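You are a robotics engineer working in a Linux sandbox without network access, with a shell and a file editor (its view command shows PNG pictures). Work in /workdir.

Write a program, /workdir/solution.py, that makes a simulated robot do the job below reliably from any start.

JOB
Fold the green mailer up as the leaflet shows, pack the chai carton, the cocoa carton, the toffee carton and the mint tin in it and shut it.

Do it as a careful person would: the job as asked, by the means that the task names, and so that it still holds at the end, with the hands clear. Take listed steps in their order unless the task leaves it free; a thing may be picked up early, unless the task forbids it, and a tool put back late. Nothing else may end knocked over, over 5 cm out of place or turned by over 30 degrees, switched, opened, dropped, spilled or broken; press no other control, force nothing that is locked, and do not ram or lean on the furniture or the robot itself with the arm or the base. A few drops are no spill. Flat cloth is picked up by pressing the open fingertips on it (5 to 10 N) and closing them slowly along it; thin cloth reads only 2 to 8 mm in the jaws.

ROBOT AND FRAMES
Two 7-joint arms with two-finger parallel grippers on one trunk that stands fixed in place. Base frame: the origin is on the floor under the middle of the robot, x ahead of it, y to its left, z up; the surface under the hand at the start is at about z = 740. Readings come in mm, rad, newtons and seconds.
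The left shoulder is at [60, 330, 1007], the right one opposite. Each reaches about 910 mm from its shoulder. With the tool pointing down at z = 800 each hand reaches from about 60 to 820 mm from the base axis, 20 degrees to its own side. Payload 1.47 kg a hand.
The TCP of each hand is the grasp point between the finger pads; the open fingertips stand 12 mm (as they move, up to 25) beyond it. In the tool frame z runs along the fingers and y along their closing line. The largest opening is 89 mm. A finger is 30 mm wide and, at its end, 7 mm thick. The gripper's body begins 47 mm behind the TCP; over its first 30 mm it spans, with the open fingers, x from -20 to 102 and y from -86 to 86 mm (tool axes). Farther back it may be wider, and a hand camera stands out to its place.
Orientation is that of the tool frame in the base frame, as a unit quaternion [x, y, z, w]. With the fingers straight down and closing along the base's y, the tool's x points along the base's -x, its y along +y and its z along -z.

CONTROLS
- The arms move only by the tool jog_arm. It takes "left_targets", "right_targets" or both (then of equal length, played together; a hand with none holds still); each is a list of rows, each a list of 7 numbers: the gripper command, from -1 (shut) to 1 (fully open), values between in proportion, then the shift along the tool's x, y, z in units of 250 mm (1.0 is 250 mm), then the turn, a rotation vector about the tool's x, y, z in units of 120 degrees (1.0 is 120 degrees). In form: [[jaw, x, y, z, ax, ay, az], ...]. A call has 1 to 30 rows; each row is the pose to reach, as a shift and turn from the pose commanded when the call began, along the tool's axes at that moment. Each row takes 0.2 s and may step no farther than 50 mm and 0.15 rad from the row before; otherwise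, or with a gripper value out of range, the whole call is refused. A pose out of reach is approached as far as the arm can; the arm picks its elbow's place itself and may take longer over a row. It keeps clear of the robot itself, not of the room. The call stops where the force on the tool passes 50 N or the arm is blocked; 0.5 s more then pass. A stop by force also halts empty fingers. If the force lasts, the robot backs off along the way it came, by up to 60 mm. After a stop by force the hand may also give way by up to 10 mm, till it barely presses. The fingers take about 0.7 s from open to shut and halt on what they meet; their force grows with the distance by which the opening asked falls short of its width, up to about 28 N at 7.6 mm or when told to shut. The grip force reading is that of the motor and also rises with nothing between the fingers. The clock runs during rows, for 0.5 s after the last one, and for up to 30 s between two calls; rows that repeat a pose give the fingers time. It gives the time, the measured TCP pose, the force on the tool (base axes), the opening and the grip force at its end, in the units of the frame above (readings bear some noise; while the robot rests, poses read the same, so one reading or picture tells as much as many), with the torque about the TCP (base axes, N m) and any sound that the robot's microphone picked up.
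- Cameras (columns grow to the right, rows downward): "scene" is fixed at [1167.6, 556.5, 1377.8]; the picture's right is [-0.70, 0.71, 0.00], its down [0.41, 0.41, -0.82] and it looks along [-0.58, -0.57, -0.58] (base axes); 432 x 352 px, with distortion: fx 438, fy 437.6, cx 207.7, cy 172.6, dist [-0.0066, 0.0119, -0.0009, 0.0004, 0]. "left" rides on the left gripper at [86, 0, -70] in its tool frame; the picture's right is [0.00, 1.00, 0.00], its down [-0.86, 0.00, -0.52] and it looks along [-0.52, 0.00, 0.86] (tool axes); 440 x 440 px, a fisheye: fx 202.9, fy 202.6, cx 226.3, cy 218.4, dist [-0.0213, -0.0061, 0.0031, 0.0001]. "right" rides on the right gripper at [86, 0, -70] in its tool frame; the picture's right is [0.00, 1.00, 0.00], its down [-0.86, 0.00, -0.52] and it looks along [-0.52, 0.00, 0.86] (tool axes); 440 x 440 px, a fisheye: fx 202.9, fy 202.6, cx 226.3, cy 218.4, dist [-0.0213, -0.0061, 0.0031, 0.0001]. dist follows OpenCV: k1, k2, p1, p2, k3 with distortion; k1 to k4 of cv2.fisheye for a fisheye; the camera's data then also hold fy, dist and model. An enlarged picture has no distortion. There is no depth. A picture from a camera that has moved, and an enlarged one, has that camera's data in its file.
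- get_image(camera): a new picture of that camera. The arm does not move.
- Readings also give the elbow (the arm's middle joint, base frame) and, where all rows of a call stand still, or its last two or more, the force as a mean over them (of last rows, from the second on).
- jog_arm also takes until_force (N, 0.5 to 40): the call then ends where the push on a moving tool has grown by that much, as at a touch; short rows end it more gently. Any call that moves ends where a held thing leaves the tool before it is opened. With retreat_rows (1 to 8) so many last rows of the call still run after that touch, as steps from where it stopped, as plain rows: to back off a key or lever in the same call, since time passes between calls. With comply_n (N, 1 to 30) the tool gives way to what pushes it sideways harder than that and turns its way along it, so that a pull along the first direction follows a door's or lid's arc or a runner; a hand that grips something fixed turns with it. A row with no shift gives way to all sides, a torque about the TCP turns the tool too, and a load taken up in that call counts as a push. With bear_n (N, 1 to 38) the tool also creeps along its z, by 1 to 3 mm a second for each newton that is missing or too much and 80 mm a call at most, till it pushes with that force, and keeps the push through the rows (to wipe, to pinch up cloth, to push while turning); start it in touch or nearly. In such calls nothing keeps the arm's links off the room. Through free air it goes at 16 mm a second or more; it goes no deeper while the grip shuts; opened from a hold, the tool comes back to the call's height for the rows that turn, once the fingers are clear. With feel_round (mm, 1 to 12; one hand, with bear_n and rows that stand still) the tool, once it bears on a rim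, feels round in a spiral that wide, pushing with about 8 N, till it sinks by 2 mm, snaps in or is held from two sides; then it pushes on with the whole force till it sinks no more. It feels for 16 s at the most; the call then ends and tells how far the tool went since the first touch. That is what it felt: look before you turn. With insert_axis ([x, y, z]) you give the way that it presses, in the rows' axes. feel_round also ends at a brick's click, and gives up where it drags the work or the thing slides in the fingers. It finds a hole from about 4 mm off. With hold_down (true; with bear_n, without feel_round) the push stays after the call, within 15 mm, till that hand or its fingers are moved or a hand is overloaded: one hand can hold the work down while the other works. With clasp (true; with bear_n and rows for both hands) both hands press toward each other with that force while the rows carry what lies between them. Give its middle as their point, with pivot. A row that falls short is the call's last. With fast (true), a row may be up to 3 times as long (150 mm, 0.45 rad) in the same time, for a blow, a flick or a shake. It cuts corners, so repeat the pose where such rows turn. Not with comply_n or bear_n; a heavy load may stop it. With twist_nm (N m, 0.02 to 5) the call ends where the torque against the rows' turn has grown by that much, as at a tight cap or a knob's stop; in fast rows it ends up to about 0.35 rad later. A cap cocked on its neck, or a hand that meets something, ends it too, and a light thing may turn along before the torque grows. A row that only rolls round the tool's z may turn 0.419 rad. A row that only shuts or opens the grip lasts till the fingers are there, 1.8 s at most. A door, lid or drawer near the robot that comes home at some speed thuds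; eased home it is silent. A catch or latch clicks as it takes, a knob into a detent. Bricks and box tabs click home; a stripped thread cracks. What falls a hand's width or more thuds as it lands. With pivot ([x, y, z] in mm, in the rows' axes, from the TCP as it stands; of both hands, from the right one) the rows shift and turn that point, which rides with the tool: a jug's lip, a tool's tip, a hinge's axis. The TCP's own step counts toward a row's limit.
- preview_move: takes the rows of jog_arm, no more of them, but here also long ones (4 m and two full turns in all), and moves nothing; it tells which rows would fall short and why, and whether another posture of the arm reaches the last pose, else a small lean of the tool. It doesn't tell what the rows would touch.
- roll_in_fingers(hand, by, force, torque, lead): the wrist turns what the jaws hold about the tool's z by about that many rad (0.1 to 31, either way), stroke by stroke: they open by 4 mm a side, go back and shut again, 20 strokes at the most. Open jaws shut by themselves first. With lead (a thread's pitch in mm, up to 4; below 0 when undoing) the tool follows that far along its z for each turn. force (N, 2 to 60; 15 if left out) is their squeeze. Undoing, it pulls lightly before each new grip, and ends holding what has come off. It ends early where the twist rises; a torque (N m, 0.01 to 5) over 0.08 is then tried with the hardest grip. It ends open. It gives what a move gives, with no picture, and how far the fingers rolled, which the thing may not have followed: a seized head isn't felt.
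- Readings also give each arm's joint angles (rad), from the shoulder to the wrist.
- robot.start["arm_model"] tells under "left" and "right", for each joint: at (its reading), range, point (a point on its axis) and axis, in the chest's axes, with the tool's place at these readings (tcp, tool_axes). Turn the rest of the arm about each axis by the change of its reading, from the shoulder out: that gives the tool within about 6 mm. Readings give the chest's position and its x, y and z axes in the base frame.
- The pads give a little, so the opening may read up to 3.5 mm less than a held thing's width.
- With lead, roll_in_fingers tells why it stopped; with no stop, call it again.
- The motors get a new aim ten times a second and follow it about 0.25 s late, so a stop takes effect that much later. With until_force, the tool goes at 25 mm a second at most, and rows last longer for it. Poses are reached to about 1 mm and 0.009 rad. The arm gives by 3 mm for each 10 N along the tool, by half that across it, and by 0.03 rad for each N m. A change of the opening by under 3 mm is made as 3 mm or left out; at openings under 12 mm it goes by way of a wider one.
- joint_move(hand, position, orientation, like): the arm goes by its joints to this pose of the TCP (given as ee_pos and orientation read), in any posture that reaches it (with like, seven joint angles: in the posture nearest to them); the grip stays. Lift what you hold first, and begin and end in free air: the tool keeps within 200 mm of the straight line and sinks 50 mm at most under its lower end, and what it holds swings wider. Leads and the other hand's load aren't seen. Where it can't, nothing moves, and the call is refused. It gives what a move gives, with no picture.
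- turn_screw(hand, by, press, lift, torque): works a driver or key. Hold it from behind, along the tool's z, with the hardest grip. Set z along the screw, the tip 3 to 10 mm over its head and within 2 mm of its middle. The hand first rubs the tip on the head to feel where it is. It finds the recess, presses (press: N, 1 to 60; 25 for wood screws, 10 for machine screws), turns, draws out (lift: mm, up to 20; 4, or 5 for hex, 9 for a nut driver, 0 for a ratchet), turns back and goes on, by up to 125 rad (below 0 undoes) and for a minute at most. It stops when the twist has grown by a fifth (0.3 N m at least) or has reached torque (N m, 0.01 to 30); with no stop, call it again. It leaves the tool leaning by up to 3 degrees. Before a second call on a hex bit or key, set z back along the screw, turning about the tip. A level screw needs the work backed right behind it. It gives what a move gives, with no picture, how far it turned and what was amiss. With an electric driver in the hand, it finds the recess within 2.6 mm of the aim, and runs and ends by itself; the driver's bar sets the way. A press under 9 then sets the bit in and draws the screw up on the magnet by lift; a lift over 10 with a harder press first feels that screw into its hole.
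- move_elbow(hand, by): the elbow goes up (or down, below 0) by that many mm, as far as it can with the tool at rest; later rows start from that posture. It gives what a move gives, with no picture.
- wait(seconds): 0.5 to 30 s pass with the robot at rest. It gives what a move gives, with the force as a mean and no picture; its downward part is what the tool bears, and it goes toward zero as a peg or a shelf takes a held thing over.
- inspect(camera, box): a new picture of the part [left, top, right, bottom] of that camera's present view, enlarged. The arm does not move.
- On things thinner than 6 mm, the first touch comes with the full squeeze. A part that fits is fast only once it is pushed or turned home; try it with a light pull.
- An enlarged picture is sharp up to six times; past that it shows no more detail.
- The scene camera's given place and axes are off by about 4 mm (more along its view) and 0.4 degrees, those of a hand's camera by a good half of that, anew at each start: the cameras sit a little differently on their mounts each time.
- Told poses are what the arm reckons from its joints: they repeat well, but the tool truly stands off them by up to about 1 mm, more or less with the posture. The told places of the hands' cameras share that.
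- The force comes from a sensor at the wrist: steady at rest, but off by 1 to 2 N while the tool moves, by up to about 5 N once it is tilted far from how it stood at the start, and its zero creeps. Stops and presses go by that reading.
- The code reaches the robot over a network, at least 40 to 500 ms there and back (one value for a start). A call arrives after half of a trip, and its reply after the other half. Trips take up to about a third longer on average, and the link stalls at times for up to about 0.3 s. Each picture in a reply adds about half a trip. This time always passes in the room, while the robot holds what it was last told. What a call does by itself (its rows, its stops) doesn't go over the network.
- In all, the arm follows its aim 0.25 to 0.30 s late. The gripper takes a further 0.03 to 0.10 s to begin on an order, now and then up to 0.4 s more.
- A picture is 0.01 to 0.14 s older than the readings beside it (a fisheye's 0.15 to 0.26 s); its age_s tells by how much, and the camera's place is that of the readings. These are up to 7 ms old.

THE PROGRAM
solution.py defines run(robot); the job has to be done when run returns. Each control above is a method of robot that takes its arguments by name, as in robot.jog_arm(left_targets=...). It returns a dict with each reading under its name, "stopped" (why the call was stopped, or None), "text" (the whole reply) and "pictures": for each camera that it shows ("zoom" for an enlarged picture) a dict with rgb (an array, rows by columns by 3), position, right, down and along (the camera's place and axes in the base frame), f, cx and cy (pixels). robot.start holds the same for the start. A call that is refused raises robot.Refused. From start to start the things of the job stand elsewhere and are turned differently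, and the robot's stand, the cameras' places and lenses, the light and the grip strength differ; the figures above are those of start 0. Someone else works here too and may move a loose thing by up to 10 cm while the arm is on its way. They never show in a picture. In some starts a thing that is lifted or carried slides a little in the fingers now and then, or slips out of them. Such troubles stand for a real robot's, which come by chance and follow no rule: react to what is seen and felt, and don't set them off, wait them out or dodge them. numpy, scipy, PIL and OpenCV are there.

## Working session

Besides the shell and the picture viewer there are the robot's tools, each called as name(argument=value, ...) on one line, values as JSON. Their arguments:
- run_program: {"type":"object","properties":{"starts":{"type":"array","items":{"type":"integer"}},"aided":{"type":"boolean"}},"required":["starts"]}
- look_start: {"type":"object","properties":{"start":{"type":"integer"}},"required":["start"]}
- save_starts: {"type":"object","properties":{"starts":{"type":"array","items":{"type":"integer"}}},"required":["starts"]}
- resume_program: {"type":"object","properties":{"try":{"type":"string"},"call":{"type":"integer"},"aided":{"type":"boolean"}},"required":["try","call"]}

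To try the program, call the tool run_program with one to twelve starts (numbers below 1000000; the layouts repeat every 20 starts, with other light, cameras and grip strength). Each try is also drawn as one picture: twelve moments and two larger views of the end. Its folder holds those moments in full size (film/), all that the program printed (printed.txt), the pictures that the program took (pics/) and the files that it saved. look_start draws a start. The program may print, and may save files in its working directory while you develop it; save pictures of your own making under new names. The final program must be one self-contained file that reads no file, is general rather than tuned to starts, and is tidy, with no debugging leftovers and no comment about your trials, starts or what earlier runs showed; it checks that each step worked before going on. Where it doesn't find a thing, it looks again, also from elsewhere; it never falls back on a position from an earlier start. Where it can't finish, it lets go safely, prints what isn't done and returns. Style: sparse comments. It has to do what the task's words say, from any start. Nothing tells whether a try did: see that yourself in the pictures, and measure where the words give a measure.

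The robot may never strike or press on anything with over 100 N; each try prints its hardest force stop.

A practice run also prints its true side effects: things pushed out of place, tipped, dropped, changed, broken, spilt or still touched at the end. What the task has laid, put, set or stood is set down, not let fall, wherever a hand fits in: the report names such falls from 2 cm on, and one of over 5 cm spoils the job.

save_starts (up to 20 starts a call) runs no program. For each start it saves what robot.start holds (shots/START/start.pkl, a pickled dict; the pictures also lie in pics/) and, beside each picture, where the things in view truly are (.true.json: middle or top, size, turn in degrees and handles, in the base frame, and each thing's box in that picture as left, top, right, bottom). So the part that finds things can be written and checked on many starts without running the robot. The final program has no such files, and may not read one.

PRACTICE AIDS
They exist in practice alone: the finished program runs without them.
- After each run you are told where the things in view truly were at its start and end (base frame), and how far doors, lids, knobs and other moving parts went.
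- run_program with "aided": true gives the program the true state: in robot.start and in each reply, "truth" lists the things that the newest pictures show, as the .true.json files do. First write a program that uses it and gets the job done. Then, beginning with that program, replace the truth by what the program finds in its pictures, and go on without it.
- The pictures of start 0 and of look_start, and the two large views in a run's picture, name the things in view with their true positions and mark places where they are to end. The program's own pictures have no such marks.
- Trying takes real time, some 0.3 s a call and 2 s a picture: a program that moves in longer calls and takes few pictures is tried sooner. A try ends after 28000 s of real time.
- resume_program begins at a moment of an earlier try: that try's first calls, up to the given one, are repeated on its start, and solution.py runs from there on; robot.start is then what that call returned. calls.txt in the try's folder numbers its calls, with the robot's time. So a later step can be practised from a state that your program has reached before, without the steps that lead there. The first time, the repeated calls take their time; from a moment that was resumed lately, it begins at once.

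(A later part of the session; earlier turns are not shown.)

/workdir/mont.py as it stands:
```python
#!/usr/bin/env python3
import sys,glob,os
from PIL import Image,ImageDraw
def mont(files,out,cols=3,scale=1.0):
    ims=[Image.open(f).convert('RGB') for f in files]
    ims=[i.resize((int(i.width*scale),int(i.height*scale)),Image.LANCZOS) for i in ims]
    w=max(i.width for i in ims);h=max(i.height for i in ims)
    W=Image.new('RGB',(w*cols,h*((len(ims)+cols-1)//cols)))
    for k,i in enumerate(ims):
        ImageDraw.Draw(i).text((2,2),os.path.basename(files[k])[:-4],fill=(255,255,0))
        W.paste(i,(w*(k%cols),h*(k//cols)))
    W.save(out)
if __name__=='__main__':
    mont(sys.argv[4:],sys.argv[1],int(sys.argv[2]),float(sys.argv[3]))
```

run_program(starts=[6,7,10,16], aided=true)

```text
start 6: the program ran to its end; ended at 222 s after 86 calls; force stops 0; side effects: none; picture: runs/020_start6/film.png
truly, at the start (base frame, mm): green mailer middle [487.0, 80.0, 741.0], turned 138.0 degrees; chai carton middle [740.0, 166.0, 751.0], turned 54.0 degrees; green mailer inside top [484.0, 77.0, 743.0], turned 138.0 degrees; cocoa carton middle [757.0, -4.0, 750.0], turned 4.0 degrees; toffee carton middle [649.0, -152.0, 750.0], turned -141.0 degrees; mint tin middle [730.0, -115.0, 749.0], turned 166.0 degrees; green mailer left lid wing middle [452.0, -104.0, 741.0], turned to 0.0 degrees (shut 90.0, open 0.0); green mailer right outer wall middle [400.0, 159.0, 741.0], turned to -0.0 degrees (shut 90.0, open 0.0); green mailer right front ear middle [461.0, 211.0, 741.0], turned to -0.0 degrees (shut 90.0, open 0.0); green mailer right wall top middle [376.0, 181.0, 741.0], turned to -0.0 degrees (shut 90.0, open 0.0); leaflet middle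 [546.0, -329.0, 873.0], turned -174.0 degrees; green mailer right inner wall middle [353.0, 202.0, 741.0], turned to -0.0 degrees (shut 90.0, open 0.0); green mailer left back ear middle [513.0, -51.0, 741.0], turned to 0.0 degrees (shut 90.0, open 0.0); green mailer right back ear middle [354.0, 94.0, 741.0], turned to 0.0 degrees (shut 90.0, open 0.0); green mailer lid middle [380.0, -38.0, 741.0], turned to -0.0 degrees (shut 90.0, open 0.0); green mailer front wall middle [541.0, 140.0, 741.0], turned to 0.0 degrees (shut 90.0, open 0.0)
truly, at the end (base frame, mm): green mailer middle [482.0, 160.0, 741.0], turned 90.0 degrees; chai carton middle [740.0, 166.0, 751.0], turned 54.0 degrees; green mailer inside top [478.0, 160.0, 743.0], turned 90.0 degrees; cocoa carton middle [757.0, -4.0, 750.0], turned 4.0 degrees; toffee carton middle [649.0, -152.0, 750.0], turned -141.0 degrees; mint tin middle [730.0, -115.0, 749.0], turned 166.0 degrees; green mailer tuck flap middle [430.0, 160.0, 925.0], turned to 0.0 degrees (shut 90.0, open 0.0); green mailer left lid wing middle [430.0, 62.0, 850.0], turned to 0.2 degrees (shut 90.0, open 0.0); green mailer right lid wing middle [430.0, 258.0, 850.0], turned to 0.2 degrees (shut 90.0, open 0.0); green mailer lid middle [430.0, 160.0, 849.0], turned to 0.4 degrees (shut 90.0, open 0.0); green mailer left wall top middle [481.0, 75.0, 800.0], turned to 80.0 degrees (shut 90.0, open 0.0); green mailer right wall top middle [482.0, 245.0, 800.0], turned to 80.1 degrees (shut 90.0, open 0.0); green mailer left inner wall middle [481.0, 78.0, 773.0], turned to 99.2 degrees (shut 90.0, open 0.0); green mailer right inner wall middle [482.0, 241.0, 772.0], turned to 99.1 degrees (shut 90.0, open 0.0); green mailer left outer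 wall middle [481.0, 71.0, 771.0], turned to 89.6 degrees (shut 90.0, open 0.0); green mailer right outer wall middle [482.0, 248.0, 771.0], turned to 89.6 degrees (shut 90.0, open 0.0)
truly, parts that move: green mailer left lid wing turns from 90 (shut) to 0 (open) degrees: 0 at the start, 0 to 0.2 on the way, 0.2 at the end; green mailer right outer wall turns from 90 (shut) to 0 (open) degrees: -0 at the start, -3.9 to 90.5 on the way, 89.6 at the end; green mailer right front ear turns from 90 (shut) to 0 (open) degrees: -0 at the start, -27.8 to 158 on the way, 89.8 at the end; green mailer right wall top turns from 90 (shut) to 0 (open) degrees: -0 at the start, -1.2 to 99.2 on the way, 80.1 at the end; green mailer right inner wall turns from 90 (shut) to 0 (open) degrees: -0 at the start, -0.8 to 109.7 on the way, 99.1 at the end; green mailer left back ear turns from 90 (shut) to 0 (open) degrees: 0 at the start, -1.3 to 158.9 on the way, 89.5 at the end; green mailer right back ear turns from 90 (shut) to 0 (open) degrees: 0 at the start, -1.2 to 160.9 on the way, 89.8 at the end; green mailer lid turns from 90 (shut) to 0 (open) degrees: -0 at the start, -0 to 0.7 on the way, 0.4 at the end

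start 7: the program ran to its end; ended at 21 s after 10 calls; force stops 0; side effects: mailer left inner is still touched; picture: runs/020_start7/film.png
truly, at the start (base frame, mm): green mailer middle [521.0, -86.0, 741.0], turned 30.0 degrees; chai carton middle [881.0, -280.0, 751.0], turned -121.0 degrees; green mailer inside top [519.0, -82.0, 743.0], turned 30.0 degrees; cocoa carton middle [799.0, -17.0, 750.0], turned 133.0 degrees; toffee carton middle [817.0, -117.0, 750.0], turned 93.0 degrees; mint tin middle [719.0, -222.0, 749.0], turned -20.0 degrees; green mailer lid middle [442.0, 52.0, 741.0], turned to -0.0 degrees (shut 90.0, open 0.0); green mailer tuck flap middle [405.0, 118.0, 741.0], turned to -0.0 degrees (shut 90.0, open 0.0); green mailer right lid wing middle [527.0, 102.0, 741.0], turned to 0.0 degrees (shut 90.0, open 0.0); green mailer back wall middle [481.0, -16.0, 741.0], turned to -0.0 degrees (shut 90.0, open 0.0); leaflet middle [499.0, -416.0, 873.0], turned 179.0 degrees; green mailer left lid wing middle [357.0, 4.0, 741.0], turned to 0.0 degrees (shut 90.0, open 0.0); green mailer right back ear middle [575.0, 36.0, 741.0], turned to 0.0 degrees (shut 90.0, open 0.0); green mailer left back ear middle [389.0, -71.0, 741.0], turned to 0.0 degrees (shut 90.0, open 0.0); green mailer left inner wall middle [364.0, -176.0, 741.0], turned to -0.0 degrees (shut 90.0, open 0.0); green mailer left front ear middle [468.0, -208.0, 741.0], turned to -0.0 degrees (shut 90.0, open 0.0)
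truly, at the end (base frame, mm): green mailer middle [590.0, -128.0, 742.0], turned 53.0 degrees; chai carton middle [881.0, -280.0, 751.0], turned -121.0 degrees; green mailer inside top [587.0, -126.0, 743.0], turned 53.0 degrees; cocoa carton middle [799.0, -17.0, 750.0], turned 133.0 degrees; toffee carton middle [817.0, -117.0, 750.0], turned 93.0 degrees; mint tin middle [719.0, -222.0, 749.0], turned -20.0 degrees; green mailer left inner wall middle [480.0, -272.0, 741.0], turned to 0.1 degrees (shut 90.0, open 0.0); green mailer left wall top middle [499.0, -247.0, 741.0], turned to -0.1 degrees (shut 90.0, open 0.0); green mailer left outer wall middle [519.0, -222.0, 741.0], turned to -0.0 degrees (shut 90.0, open 0.0); green mailer left back ear middle [462.0, -166.0, 742.0], turned to 0.1 degrees (shut 90.0, open 0.0); green mailer left front ear middle [588.0, -261.0, 742.0], turned to 0.0 degrees (shut 90.0, open 0.0); leaflet middle [499.0, -416.0, 873.0], turned 179.0 degrees; green mailer left lid wing middle [404.0, -109.0, 742.0], turned to 0.1 degrees (shut 90.0, open 0.0); green mailer back wall middle [526.0, -79.0, 741.0], turned to 0.0 degrees (shut 90.0, open 0.0); green mailer front wall middle [654.0, -177.0, 742.0], turned to 0.0 degrees (shut 90.0, open 0.0); green mailer lid middle [463.0, -32.0, 742.0], turned to 0.0 degrees (shut 90.0, open 0.0)
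truly, parts that move: green mailer lid turns from 90 (shut) to 0 (open) degrees: -0 at the start, -0 to -0 on the way, 0 at the end; green mailer tuck flap turns from 90 (shut) to 0 (open) degrees: -0 at the start, -0 to -0 on the way, -0 at the end; green mailer right lid wing turns from 90 (shut) to 0 (open) degrees: 0 at the start, 0 to 0 on the way, 0 at the end; green mailer back wall turns from 90 (shut) to 0 (open) degrees: -0 at the start, -0 to -0 on the way, 0 at the end; green mailer left lid wing turns from 90 (shut) to 0 (open) degrees: 0 at the start, 0 to 0.1 on the way, 0.1 at the end; green mailer right back ear turns from 90 (shut) to 0 (open) degrees: 0 at the start, 0 to 0 on the way, 0 at the end; green mailer left back ear turns from 90 (shut) to 0 (open) degrees: 0 at the start, 0 to 0.1 on the way, 0.1 at the end; green mailer left inner wall turns from 90 (shut) to 0 (open) degrees: -0 at the start, -0 to 0.1 on the way, 0.1 at the end

start 10: the program ran to its end; ended at 123 s after 83 calls; force stops 0; side effects: none; picture: runs/020_start10/film.png
truly, at the start (base frame, mm): green mailer middle [629.0, 88.0, 741.0], turned 48.0 degrees; chai carton middle [877.0, 187.0, 751.0], turned 166.0 degrees; green mailer inside top [626.0, 90.0, 743.0], turned 48.0 degrees; cocoa carton middle [823.0, -1.0, 750.0], turned 124.0 degrees; toffee carton middle [803.0, -198.0, 750.0], turned 148.0 degrees; mint tin middle [747.0, -95.0, 749.0], turned -2.0 degrees; green mailer left lid wing middle [445.0, 122.0, 741.0], turned to 0.0 degrees (shut 90.0, open 0.0); green mailer tuck flap middle [455.0, 245.0, 741.0], turned to -0.0 degrees (shut 90.0, open 0.0); leaflet middle [530.0, -343.0, 873.0], turned -179.0 degrees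; green mailer lid middle [511.0, 195.0, 741.0], turned to -0.0 degrees (shut 90.0, open 0.0); green mailer left back ear middle [498.0, 61.0, 741.0], turned to 0.0 degrees (shut 90.0, open 0.0); green mailer back wall middle [569.0, 142.0, 741.0], turned to -0.0 degrees (shut 90.0, open 0.0); green mailer right lid wing middle [576.0, 268.0, 741.0], turned to 0.0 degrees (shut 90.0, open 0.0); green mailer left outer wall middle [550.0, 1.0, 741.0], turned to -0.0 degrees (shut 90.0, open 0.0); green mailer right back ear middle [642.0, 220.0, 741.0], turned to 0.0 degrees (shut 90.0, open 0.0); green mailer left wall top middle [528.0, -23.0, 741.0], turned to -0.0 degrees (shut 90.0, open 0.0)
truly, at the end (base frame, mm): green mailer middle [525.0, 152.0, 742.0], turned 141.0 degrees; chai carton middle [877.0, 187.0, 751.0], turned 166.0 degrees; green mailer inside top [522.0, 149.0, 743.0], turned 141.0 degrees; cocoa carton middle [823.0, -1.0, 750.0], turned 124.0 degrees; toffee carton middle [803.0, -198.0, 750.0], turned 148.0 degrees; mint tin middle [747.0, -95.0, 749.0], turned -2.0 degrees; green mailer back wall middle [474.0, 89.0, 742.0], turned to 0.0 degrees (shut 90.0, open 0.0); green mailer front wall middle [575.0, 214.0, 742.0], turned to 0.2 degrees (shut 90.0, open 0.0); green mailer left outer wall middle [617.0, 78.0, 742.0], turned to 0.2 degrees (shut 90.0, open 0.0); green mailer right outer wall middle [433.0, 225.0, 742.0], turned to 0.1 degrees (shut 90.0, open 0.0); green mailer left back ear middle [559.0, 23.0, 742.0], turned to 0.8 degrees (shut 90.0, open 0.0); green mailer right back ear middle [391.0, 157.0, 742.0], turned to 0.4 degrees (shut 90.0, open 0.0); green mailer left front ear middle [658.0, 147.0, 742.0], turned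 to 0.2 degrees (shut 90.0, open 0.0); green mailer right front ear middle [490.0, 280.0, 742.0], turned to 0.5 degrees (shut 90.0, open 0.0); green mailer left wall top middle [642.0, 58.0, 742.0], turned to -0.1 degrees (shut 90.0, open 0.0); green mailer right wall top middle [408.0, 245.0, 742.0], turned to -0.1 degrees (shut 90.0, open 0.0)
truly, parts that move: green mailer left lid wing turns from 90 (shut) to 0 (open) degrees: 0 at the start, 0 to 0.3 on the way, 0.3 at the end; green mailer tuck flap turns from 90 (shut) to 0 (open) degrees: -0 at the start, -0 to -0 on the way, 0 at the end; green mailer lid turns from 90 (shut) to 0 (open) degrees: -0 at the start, -0 to -0 on the way, 0 at the end; green mailer left back ear turns from 90 (shut) to 0 (open) degrees: 0 at the start, 0 to 0.8 on the way, 0.8 at the end; green mailer back wall turns from 90 (shut) to 0 (open) degrees: -0 at the start, -0.1 to -0 on the way, 0 at the end; green mailer right lid wing turns from 90 (shut) to 0 (open) degrees: 0 at the start, 0 to 0 on the way, 0 at the end; green mailer left outer wall turns from 90 (shut) to 0 (open) degrees: -0 at the start, -0 to 0.2 on the way, 0.2 at the end; green mailer right back ear turns from 90 (shut) to 0 (open) degrees: 0 at the start, 0 to 0.4 on the way, 0.4 at the end

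start 16: the program ran to its end; ended at 26 s after 21 calls; force stops 0; side effects: none; picture: runs/020_start16/film.png
truly, at the start (base frame, mm): green mailer middle [623.0, 38.0, 741.0], turned 101.0 degrees; chai carton middle [850.0, 76.0, 751.0], turned 135.0 degrees; green mailer inside top [619.0, 37.0, 743.0], turned 101.0 degrees; cocoa carton middle [792.0, -52.0, 750.0], turned -126.0 degrees; toffee carton middle [923.0, 232.0, 750.0], turned -65.0 degrees; mint tin middle [860.0, -184.0, 749.0], turned 154.0 degrees; leaflet middle [588.0, -276.0, 873.0], turned 177.0 degrees; green mailer left lid wing middle [485.0, -89.0, 741.0], turned to 0.0 degrees (shut 90.0, open 0.0); green mailer left back ear middle [566.0, -83.0, 741.0], turned to 0.0 degrees (shut 90.0, open 0.0); green mailer tuck flap middle [392.0, -7.0, 741.0], turned to -0.0 degrees (shut 90.0, open 0.0); green mailer lid middle [466.0, 7.0, 741.0], turned to -0.0 degrees (shut 90.0, open 0.0); green mailer right lid wing middle [447.0, 103.0, 741.0], turned to 0.0 degrees (shut 90.0, open 0.0); green mailer back wall middle [543.0, 22.0, 741.0], turned to -0.0 degrees (shut 90.0, open 0.0); green mailer left wall top middle [651.0, -109.0, 741.0], turned to -0.0 degrees (shut 90.0, open 0.0); green mailer right back ear middle [524.0, 128.0, 741.0], turned to 0.0 degrees (shut 90.0, open 0.0); green mailer left inner wall middle [657.0, -140.0, 741.0], turned to -0.0 degrees (shut 90.0, open 0.0)
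truly, at the end (base frame, mm): green mailer middle [540.0, 133.0, 742.0], turned 104.0 degrees; chai carton middle [850.0, 76.0, 751.0], turned 135.0 degrees; green mailer inside top [536.0, 132.0, 743.0], turned 104.0 degrees; cocoa carton middle [792.0, -52.0, 750.0], turned -126.0 degrees; toffee carton middle [923.0, 232.0, 750.0], turned -65.0 degrees; mint tin middle [860.0, -184.0, 749.0], turned 154.0 degrees; green mailer right lid wing middle [362.0, 191.0, 742.0], turned to 0.1 degrees (shut 90.0, open 0.0); green mailer tuck flap middle [312.0, 78.0, 742.0], turned to 0.0 degrees (shut 90.0, open 0.0); green mailer lid middle [385.0, 96.0, 742.0], turned to -0.0 degrees (shut 90.0, open 0.0); green mailer right back ear middle [438.0, 219.0, 742.0], turned to 0.4 degrees (shut 90.0, open 0.0); green mailer back wall middle [462.0, 114.0, 742.0], turned to 0.0 degrees (shut 90.0, open 0.0); green mailer left lid wing middle [408.0, 0.0, 742.0], turned to 0.0 degrees (shut 90.0, open 0.0); green mailer right outer wall middle [512.0, 247.0, 742.0], turned to 0.0 degrees (shut 90.0, open 0.0); green mailer right wall top middle [505.0, 279.0, 742.0], turned to -0.1 degrees (shut 90.0, open 0.0); green mailer right inner wall middle [497.0, 309.0, 741.0], turned to -0.0 degrees (shut 90.0, open 0.0); green mailer left back ear middle [488.0, 10.0, 742.0], turned to 0.5 degrees (shut 90.0, open 0.0)
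truly, parts that move: green mailer left lid wing turns from 90 (shut) to 0 (open) degrees: 0 at the start, 0 to 0 on the way, 0 at the end; green mailer left back ear turns from 90 (shut) to 0 (open) degrees: 0 at the start, 0 to 0.5 on the way, 0.5 at the end; green mailer tuck flap turns from 90 (shut) to 0 (open) degrees: -0 at the start, -0 to -0 on the way, 0 at the end; green mailer lid turns from 90 (shut) to 0 (open) degrees: -0 at the start, -0 to -0 on the way, -0 at the end; green mailer right lid wing turns from 90 (shut) to 0 (open) degrees: 0 at the start, 0 to 0.1 on the way, 0.1 at the end; green mailer back wall turns from 90 (shut) to 0 (open) degrees: -0 at the start, -0 to -0 on the way, 0 at the end; green mailer left wall top turns from 90 (shut) to 0 (open) degrees: -0 at the start, -0 to -0 on the way, 0 at the end; green mailer right back ear turns from 90 (shut) to 0 (open) degrees: 0 at the start, 0 to 0.4 on the way, 0.4 at the end
```

```bash
cd /workdir; stat -c '%y %n' runs/020*/log.txt | cut -c12-19,36-; grep -v -E "moment|o89" runs/020_start6/log.txt | cut -c1-150; for s in 7 10 16; do grep -E "TRUE|FAIL|\['" runs/020_start$s/log.txt | cut -c1-150 | tr -d '\n'; echo; done;  python3 mont.py pics/m.png 4 1 runs/020_start6/pics/*zoom.png
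```

```text
03:11:45 runs/020_start10/log.txt
03:09:45 runs/020_start16/log.txt
03:14:43 runs/020_start6/log.txt
03:09:38 runs/020_start7/log.txt
  TRUE M 487,80,741 138 t0 
t6 |L 108,-65,236 o40 |R -205,462,366 o0 | M 0,0,1 138 t0    
  TRUE M 0,0,1 138 t0 
t12 |L F2,0,6 |    
t13 |L F2,1,8 |    
t16 |L 85,-102,3 o90 F-2,2,6 T15,15,1 | M 64,-85,2 141 t0    
  TRUE M 65,-86,2 141 t0 
t22 |L F2,1,6 |    
  TRUE M -15,19,1 141 t0 
t29 |L 36,-92,1 o24 F-1,0,-0 |    
t32 |L 32,-82,1 o3 F-1,0,-0 | M -1,1,2 141 t0    
t38 |L 32,-32,27 o3 F-1,0,2 | M -2,-0,2 141 t0 fw=127   
t39 |L 32,-30,25 o3 F-0,0,5 T-10,15,5 | M -2,-1,1 141 t0 fw=134   
t40 |L 32,-29,24 o3 F0,1,5 | fw=136   
t41 |L 32,-28,22 o3 F0,1,10 | fw=139 lfe=-5 rfe=-5   
t42 |L 32,-27,21 o3 F-1,1,10 T6,-14,22 | fw=142 lfe=-10 rfe=-10   
t44 |L 32,-27,20 o3 F-0,1,12 T12,-18,25 | fw=145 lfe=-16 rfe=-16   
t45 |L 32,-26,19 o3 F0,1,14 | fw=147 lfe=-22 rfe=-22   
t54 |L 32,-25,18 o3 F-0,0,12 T23,-2,-7 | lfe=-28 rfe=-28   
t57 |L 32,-52,35 o3 F-0,0,3 | M -0,-1,2 141 t0 fw=91 lfe=-13 rfe=-13   
t62 |L -47,-29,35 o3 F2,-1,7 T35,-2,2 | M -2,12,1 60 t0    
t65 |L 73,-51,145 o30 F0,0,-1 | fw=88   
  TRUE M 0,0,2 60 t0 fw=88 lfe=-13 rfe=-13
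  ZOOM M 0,0,2 60 t0 fw=88 lfe=-13 rfe=-13
t70 |L 165,110,150 o24 |    
t72 |L 80,88,1 o24 F-0,-1,-0 |    
t76 |L 73,83,2 o3 F-0,-1,-0 |    
t81 |L 48,77,26 o3 F0,-0,3 | M 1,13,2 90 t0 bw=128 row=-4   
t82 |L 73,30,24 o3 F0,0,7 | bw=134   
t84 |L 73,30,23 o3 F1,2,9 T-22,16,-8 | bw=136   
t92 | M -0,1,2 90 t1    
t96 |L 73,51,33 o3 | M 0,-1,2 90 t0 bw=90   
  ZOOM M 0,-1,2 90 t0 bw=90 fw=88 rfe=-13 row=-2
t100 |R -126,82,26 o0 |    
t105 |R -53,23,23 o0 F-1,-1,0 | M -1,-0,2 90 t0 lbe=159   
t109 |    
t112 |R -175,-10,86 o0 |    
t114 |R -120,-91,12 o0 | M 0,0,2 90 t0    
t118 |R -53,-22,9 o0 | M 0,-2,2 91 t0 fw=86 lbe=92 lfe=156 row=-2   
t122 |    
t126 |R -175,-25,85 o0 | M 0,-1,2 90 t0    
  ZOOM M 0,-1,2 90 t0 bw=90 rfe=-13 row=-2
t128 |R -268,-7,189 o55 |    
t131 |L 98,52,35 o3 F-1,-1,-1 | M 18,0,54 90 t41 bw=83   
t134 |R -161,-7,108 o55 F-0,-1,0 |    
t140 |L 74,51,33 o3 F2,0,-1 |R -80,-9,64 o56 F-3,-1,2 | M 2,-3,2 91 t0 lfe=91 liw=12 low=90 lwt=32   
t144 |L 72,51,33 o3 F-1,-1,-1 |R -71,-7,23 o37 F1,0,2 | M 0,-2,2 91 t0 liw=48 lwt=95   
t147 |R -83,-6,23 o16 F2,1,-0 | M -1,-2,2 90 t0 lbe=89 liw=96 lwt=75   
t149 |L 73,50,34 o3 F-0,-1,0 |R -85,-7,23 o10 F-0,1,0 | M 0,-2,2 90 t0 liw=110 lwt=70   
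t151 |R F-2,2,5 |    
t152 |R -84,-8,21 o10 F-3,3,9 | M 1,-2,2 91 t0 liw=102 lwt=79   
t154 |R -84,-9,19 o10 F-3,3,10 |   ['heard: click'] 
  ZOOM M 1,-2,2 91 t0 lbe=90 lfe=90 liw=100 low=90 lwt=80 row=-2
t155 |R -85,-7,19 o10 F-1,-0,1 | M 0,-1,2 90 t0    
t158 |L 182,55,123 o24 F-1,-0,-1 | bw=90 fw=88   
  ZOOM M 0,-1,2 90 t0 bw=90 fw=88 lbe=90 lfe=90 liw=100 low=90 lwt=80
t163 |L 125,82,26 o0 F-0,-1,-0 |    
t168 |L 53,24,22 o0 F0,-1,-0 |R -85,-7,20 o10 F0,1,0 | rbe=161   
t172 |    
t176 |L 175,-9,86 o0 |    
t178 |L 121,-90,12 o0 F-0,-0,-1 | M 0,-2,2 90 t0    
t182 |L 54,-22,8 o0 F0,1,-0 | rbe=94 rfe=158   
t186 |    
t189 |L 175,-25,85 o0 F-0,-0,-1 |    
t191 |L 267,-6,189 o55 F-0,-0,-1 | rfe=91   
t192 |    
t196 |L 172,-7,-78 o55 F-0,-0,-1 |    
t201 |L 81,-7,64 o56 F2,-0,1 |R -87,-8,18 o9 F-3,0,0 | M -2,-2,2 90 t0 riw=12 row=90 rwt=30   
t205 |L 72,-7,22 o37 F-1,0,2 |R -85,-7,19 o10 F1,-0,0 | M 1,-1,2 90 t0 riw=44 rwt=99   
t208 |L 84,-7,23 o17 F-2,0,0 T3,30,-6 |R -84,-7,19 o9 F3,-1,0 | M 2,-2,3 90 t0 rbe=89 riw=92 rwt=78   
t210 |L 86,-7,23 o9 F-1,-0,0 |R -85,-7,19 o10 F1,0,0 | M 0,-1,2 90 t0 riw=110 rwt=70   
t211 |L F0,2,6 | M 0,-2,2 90 t0    
t212 |L 85,-7,21 o10 F-0,4,12 | riw=105 rwt=76   
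t214 |L 85,-8,20 o10 F1,4,15 | M 0,-2,2 90 t1 riw=100 rwt=80  ['heard: click'] 
  ZOOM M 0,-2,2 90 t1 lbe=90 lfe=90 liw=100 low=90 lwt=80 rbe=90 rfe=90 riw=100 row=90 rwt=80
t218 |L 85,-8,172 o36 | M 0,-2,2 90 t0    
t220 |R -85,-7,172 o36 | liw=99   
  TRUE M 0,-2,1 90 t0 liw=99 low=90 lwt=80 riw=99 row=90 rwt=80
  ZOOM M 0,0,1 90 t0 liw=99 low=90 lwt=80 riw=99 row=90 rwt=80
  TRUE M 521,-86,741 30 t0   TRUE M 0,0,1 30 t0 t19 |L -133,-132,3 o0 F-1,2,6 | M 39,-71,2 53 t0   ['left hand out of reach, approached as far as the arm can: row 20 (row 20: the arm is stretched; sFAILED a pose was out of reach  TRUE M 39,-71,2 53 t0 
  TRUE M 629,88,741 48 t0   TRUE M 0,0,1 48 t0   TRUE M -115,74,2 46 t0   TRUE M 65,-86,2 76 t0   TRUE M 23,99,2 75 t0   TRUE M 58,-78,2 102 t0   TRUE M -6,89,1 105 t0   TRUE M 14,-1,2 109 t0   TRUE M 15,-1,2 113 t0   TRUE M 15,-1,2 118 t0   TRUE M 35,-64,2 141 t0 
  TRUE M 623,38,741 101 t0   TRUE M 0,0,1 101 t0   TRUE M 109,63,2 104 t0 FAILED nothing was felt under the fingers  TRUE M 0,0,2 104 t0 
```

View /workdir/pics/m.png

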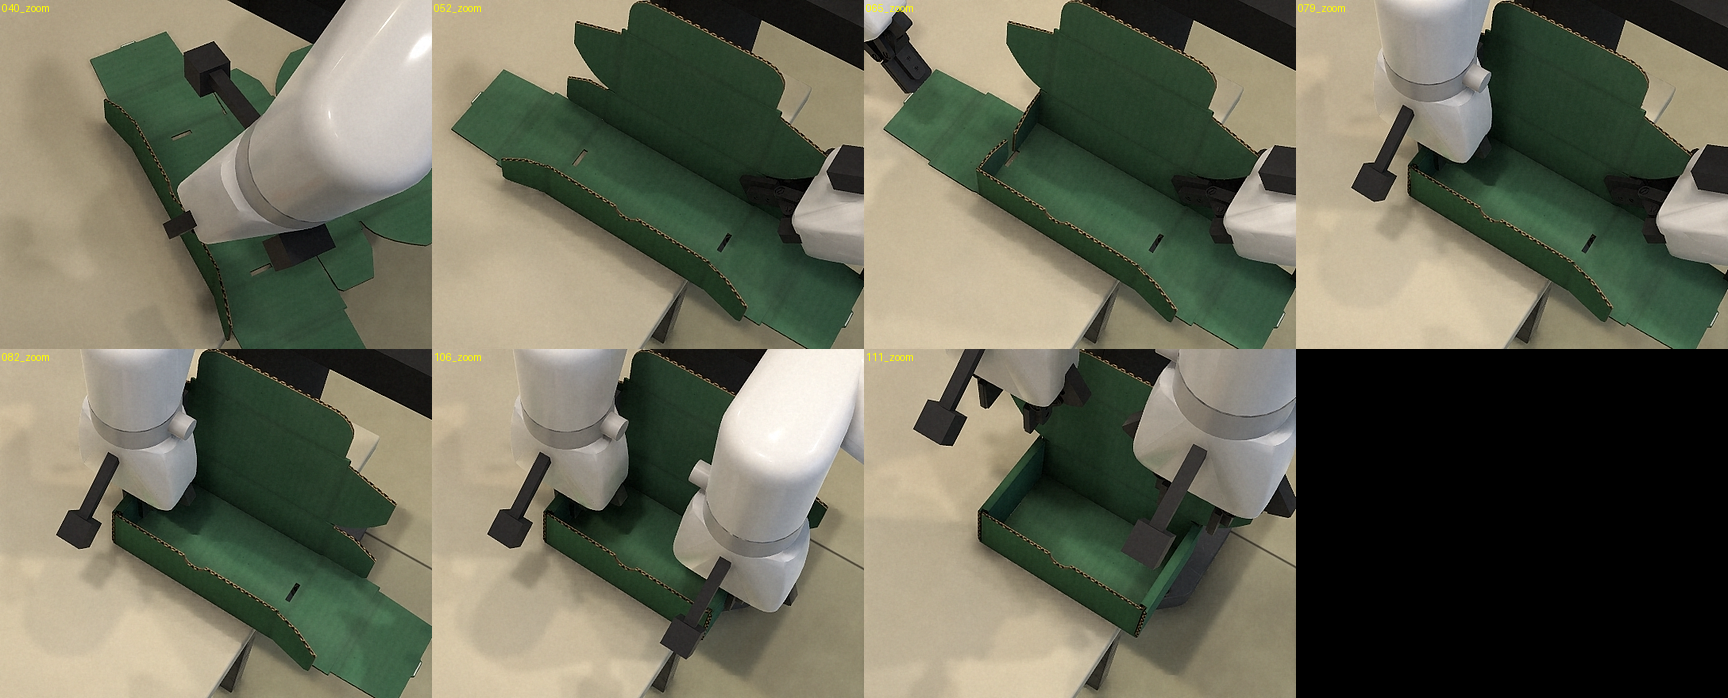

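```bash
cd /workdir && cat src/a_core.py
```

```text
"""Folds the green mailer, packs the four goods in it and shuts it."""
import re

import cv2
import numpy as np
from scipy.optimize import least_squares
from scipy.spatial.transform import Rotation as Rot, Slerp

TABLE = 740.0
HANDS = ('left', 'right')
X, Y, Z = np.eye(3)


class Failed(Exception):
    pass


def vec(*v):
    return np.array(v, float)


def unit(v):
    return np.asarray(v, float) / np.linalg.norm(v)


def turn(axis, degrees):
    return Rot.from_rotvec(unit(axis) * np.radians(degrees)).as_matrix()


def cs(degrees):
    return np.cos(np.radians(degrees)), np.sin(np.radians(degrees))


def wrap(degrees, period=360):
    return (degrees + period / 2) % period - period / 2


def span(a, b, step=8):
    """Values after a up to b."""
    return np.linspace(a, b, max(1, int(np.ceil(abs(b - a) / step))) + 1)[1:]


def tool(wrist, camera):
    """Tool axes from the directions in which the wrist and the camera lie."""
    z = -unit(wrist)
    x = unit(camera - z * np.dot(camera, z))
    return np.column_stack([x, np.cross(z, x), z])


def blend(at, keys):
    """The orientation at a value between {value: orientation} keys."""
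    knots = sorted(keys)
    return Slerp(knots, Rot.from_matrix([keys[k] for k in knots]))(np.clip(at, knots[0], knots[-1])).as_matrix()


def finger_length(opening):
    """How far the fingertips stand beyond the TCP."""
    return np.sqrt(55 ** 2 - (opening / 2 - 9.035) ** 2) - 29.95


class Frame:
    """A place on the table. For the mailer: the middle of its base, y toward the lid."""

    def __init__(self, x, y, yaw):
        self.origin, self.yaw, self.axes = vec(x, y, TABLE), yaw, turn(Z, yaw)

    def world(self, points):
        return self.origin + np.asarray(points, float) @ self.axes.T

    def local(self, points):
        return (np.asarray(points, float) - self.origin) @ self.axes

    def toward(self, other, part):
        part = np.clip(part, 0, 1)
        return Frame(*(self.origin + part * (other.origin - self.origin))[:2], self.yaw + part * wrap(other.yaw - self.yaw))

    def tip(self, point, axes, opening=0):
        """The hand's pose that puts the middle of its fingertips at a point of this frame."""
        axes = self.axes @ axes
        return self.world(point) - axes[:, 2] * finger_length(opening), axes, opening


class Arms:
    """Moves the hands through absolute poses (TCP, axes, opening)."""

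    def __init__(self, robot):
        self.robot, self.last = robot, robot.start
        self.aim = {h: (*self.pose(h), self.opening(h) if self.opening(h) > 4 else 0) for h in HANDS}
        self.heard = ''

    def pose(self, hand):
        return vec(*self.last[hand + '_ee_pos']), Rot.from_quat(self.last[hand + '_orientation']).as_matrix()

    def opening(self, hand):
        return self.last[hand + '_opening']

    def force(self, hand):
        return vec(*self.last[hand + '_ft_force'])

    def torque(self, hand):
        return vec(*self.last[hand + '_moment'])

    def note(self, reply):
        self.last = reply
        self.heard += reply['text']

    def wait(self, seconds):
        self.note(self.robot.wait(seconds=seconds))

    def rows(self, hand, poses):
        p0, r0, _ = self.aim[hand]
        return [[float(v) for v in (np.clip(o / 44.5 - 1, -1, 1), *(p - p0) @ r0 / 250,
                                    *Rot.from_matrix(r0.T @ r).as_rotvec() / np.radians(120))] for p, r, o in poses]

    def split(self, paths, step, swing):
        now, out = dict(self.aim), {h: [] for h in paths}
        for i in range(max(map(len, paths.values()))):
            goal = {h: path[min(i, len(path) - 1)] for h, path in paths.items()}
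            spin = {h: Rot.from_matrix(now[h][1].T @ goal[h][1]).as_rotvec() for h in paths}
            count = int(max(max(np.linalg.norm(goal[h][0] - now[h][0]) / step, np.linalg.norm(spin[h]) / swing,
                                abs(goal[h][2] - now[h][2]) / 20) for h in paths)) + 1
            for h in paths:
                (p0, r0, o0), (p1, _, o1) = now[h], goal[h]
                out[h] += [(p0 + u * (p1 - p0), r0 @ Rot.from_rotvec(u * spin[h]).as_matrix(), o0 + u * (o1 - o0))
                           for u in np.arange(1, count + 1) / count]
            now = goal
        return out

    def go(self, paths, step=45, swing=0.14, settle=0):
        poses = {h: p + p[-1:] * settle for h, p in self.split(paths, step, swing).items()}
        while any(poses.values()):
            part = {h: p[:30] for h, p in poses.items()}
            self.note(self.robot.jog_arm(**{h + '_targets': self.rows(h, p) for h, p in part.items()}))
            stop = self.last['stopped'] or ''
            row = re.search(r'row (\d+)', stop)
            done = int(row.group(1)) if row else 30
            self.aim.update({h: p[:done][-1] for h, p in part.items()})
            short = [h for h in part if h + ' hand out of reach' in self.last['text']]
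            for h in HANDS if stop else short:
                self.aim[h] = (*self.pose(h), self.aim[h][2])
            if short or stop and 'left the tool' not in stop:
                raise Failed(stop or 'a pose was out of reach')
            poses = {h: p[done - bool(stop):] for h, p in poses.items()}
            if stop:
                poses = self.split(poses, step, swing)

    def shifted(self, hand, by, opening=None):
        p, r, o = self.aim[hand]
        return p + by, r, o if opening is None else opening

    def press(self, hand, newtons):
        """From just over a surface, go down till the hand bears on it with this force."""
        zero = self.force(hand)[2]
        for _ in range(7):
            missing = newtons - (self.force(hand)[2] - zero)
            if missing < 0.25 * newtons:
                return
            self.go({hand: [self.shifted(hand, -Z * np.clip(missing / 3.6, 1, 5))]}, step=2.5)
        raise Failed('nothing was felt under the fingers')
```

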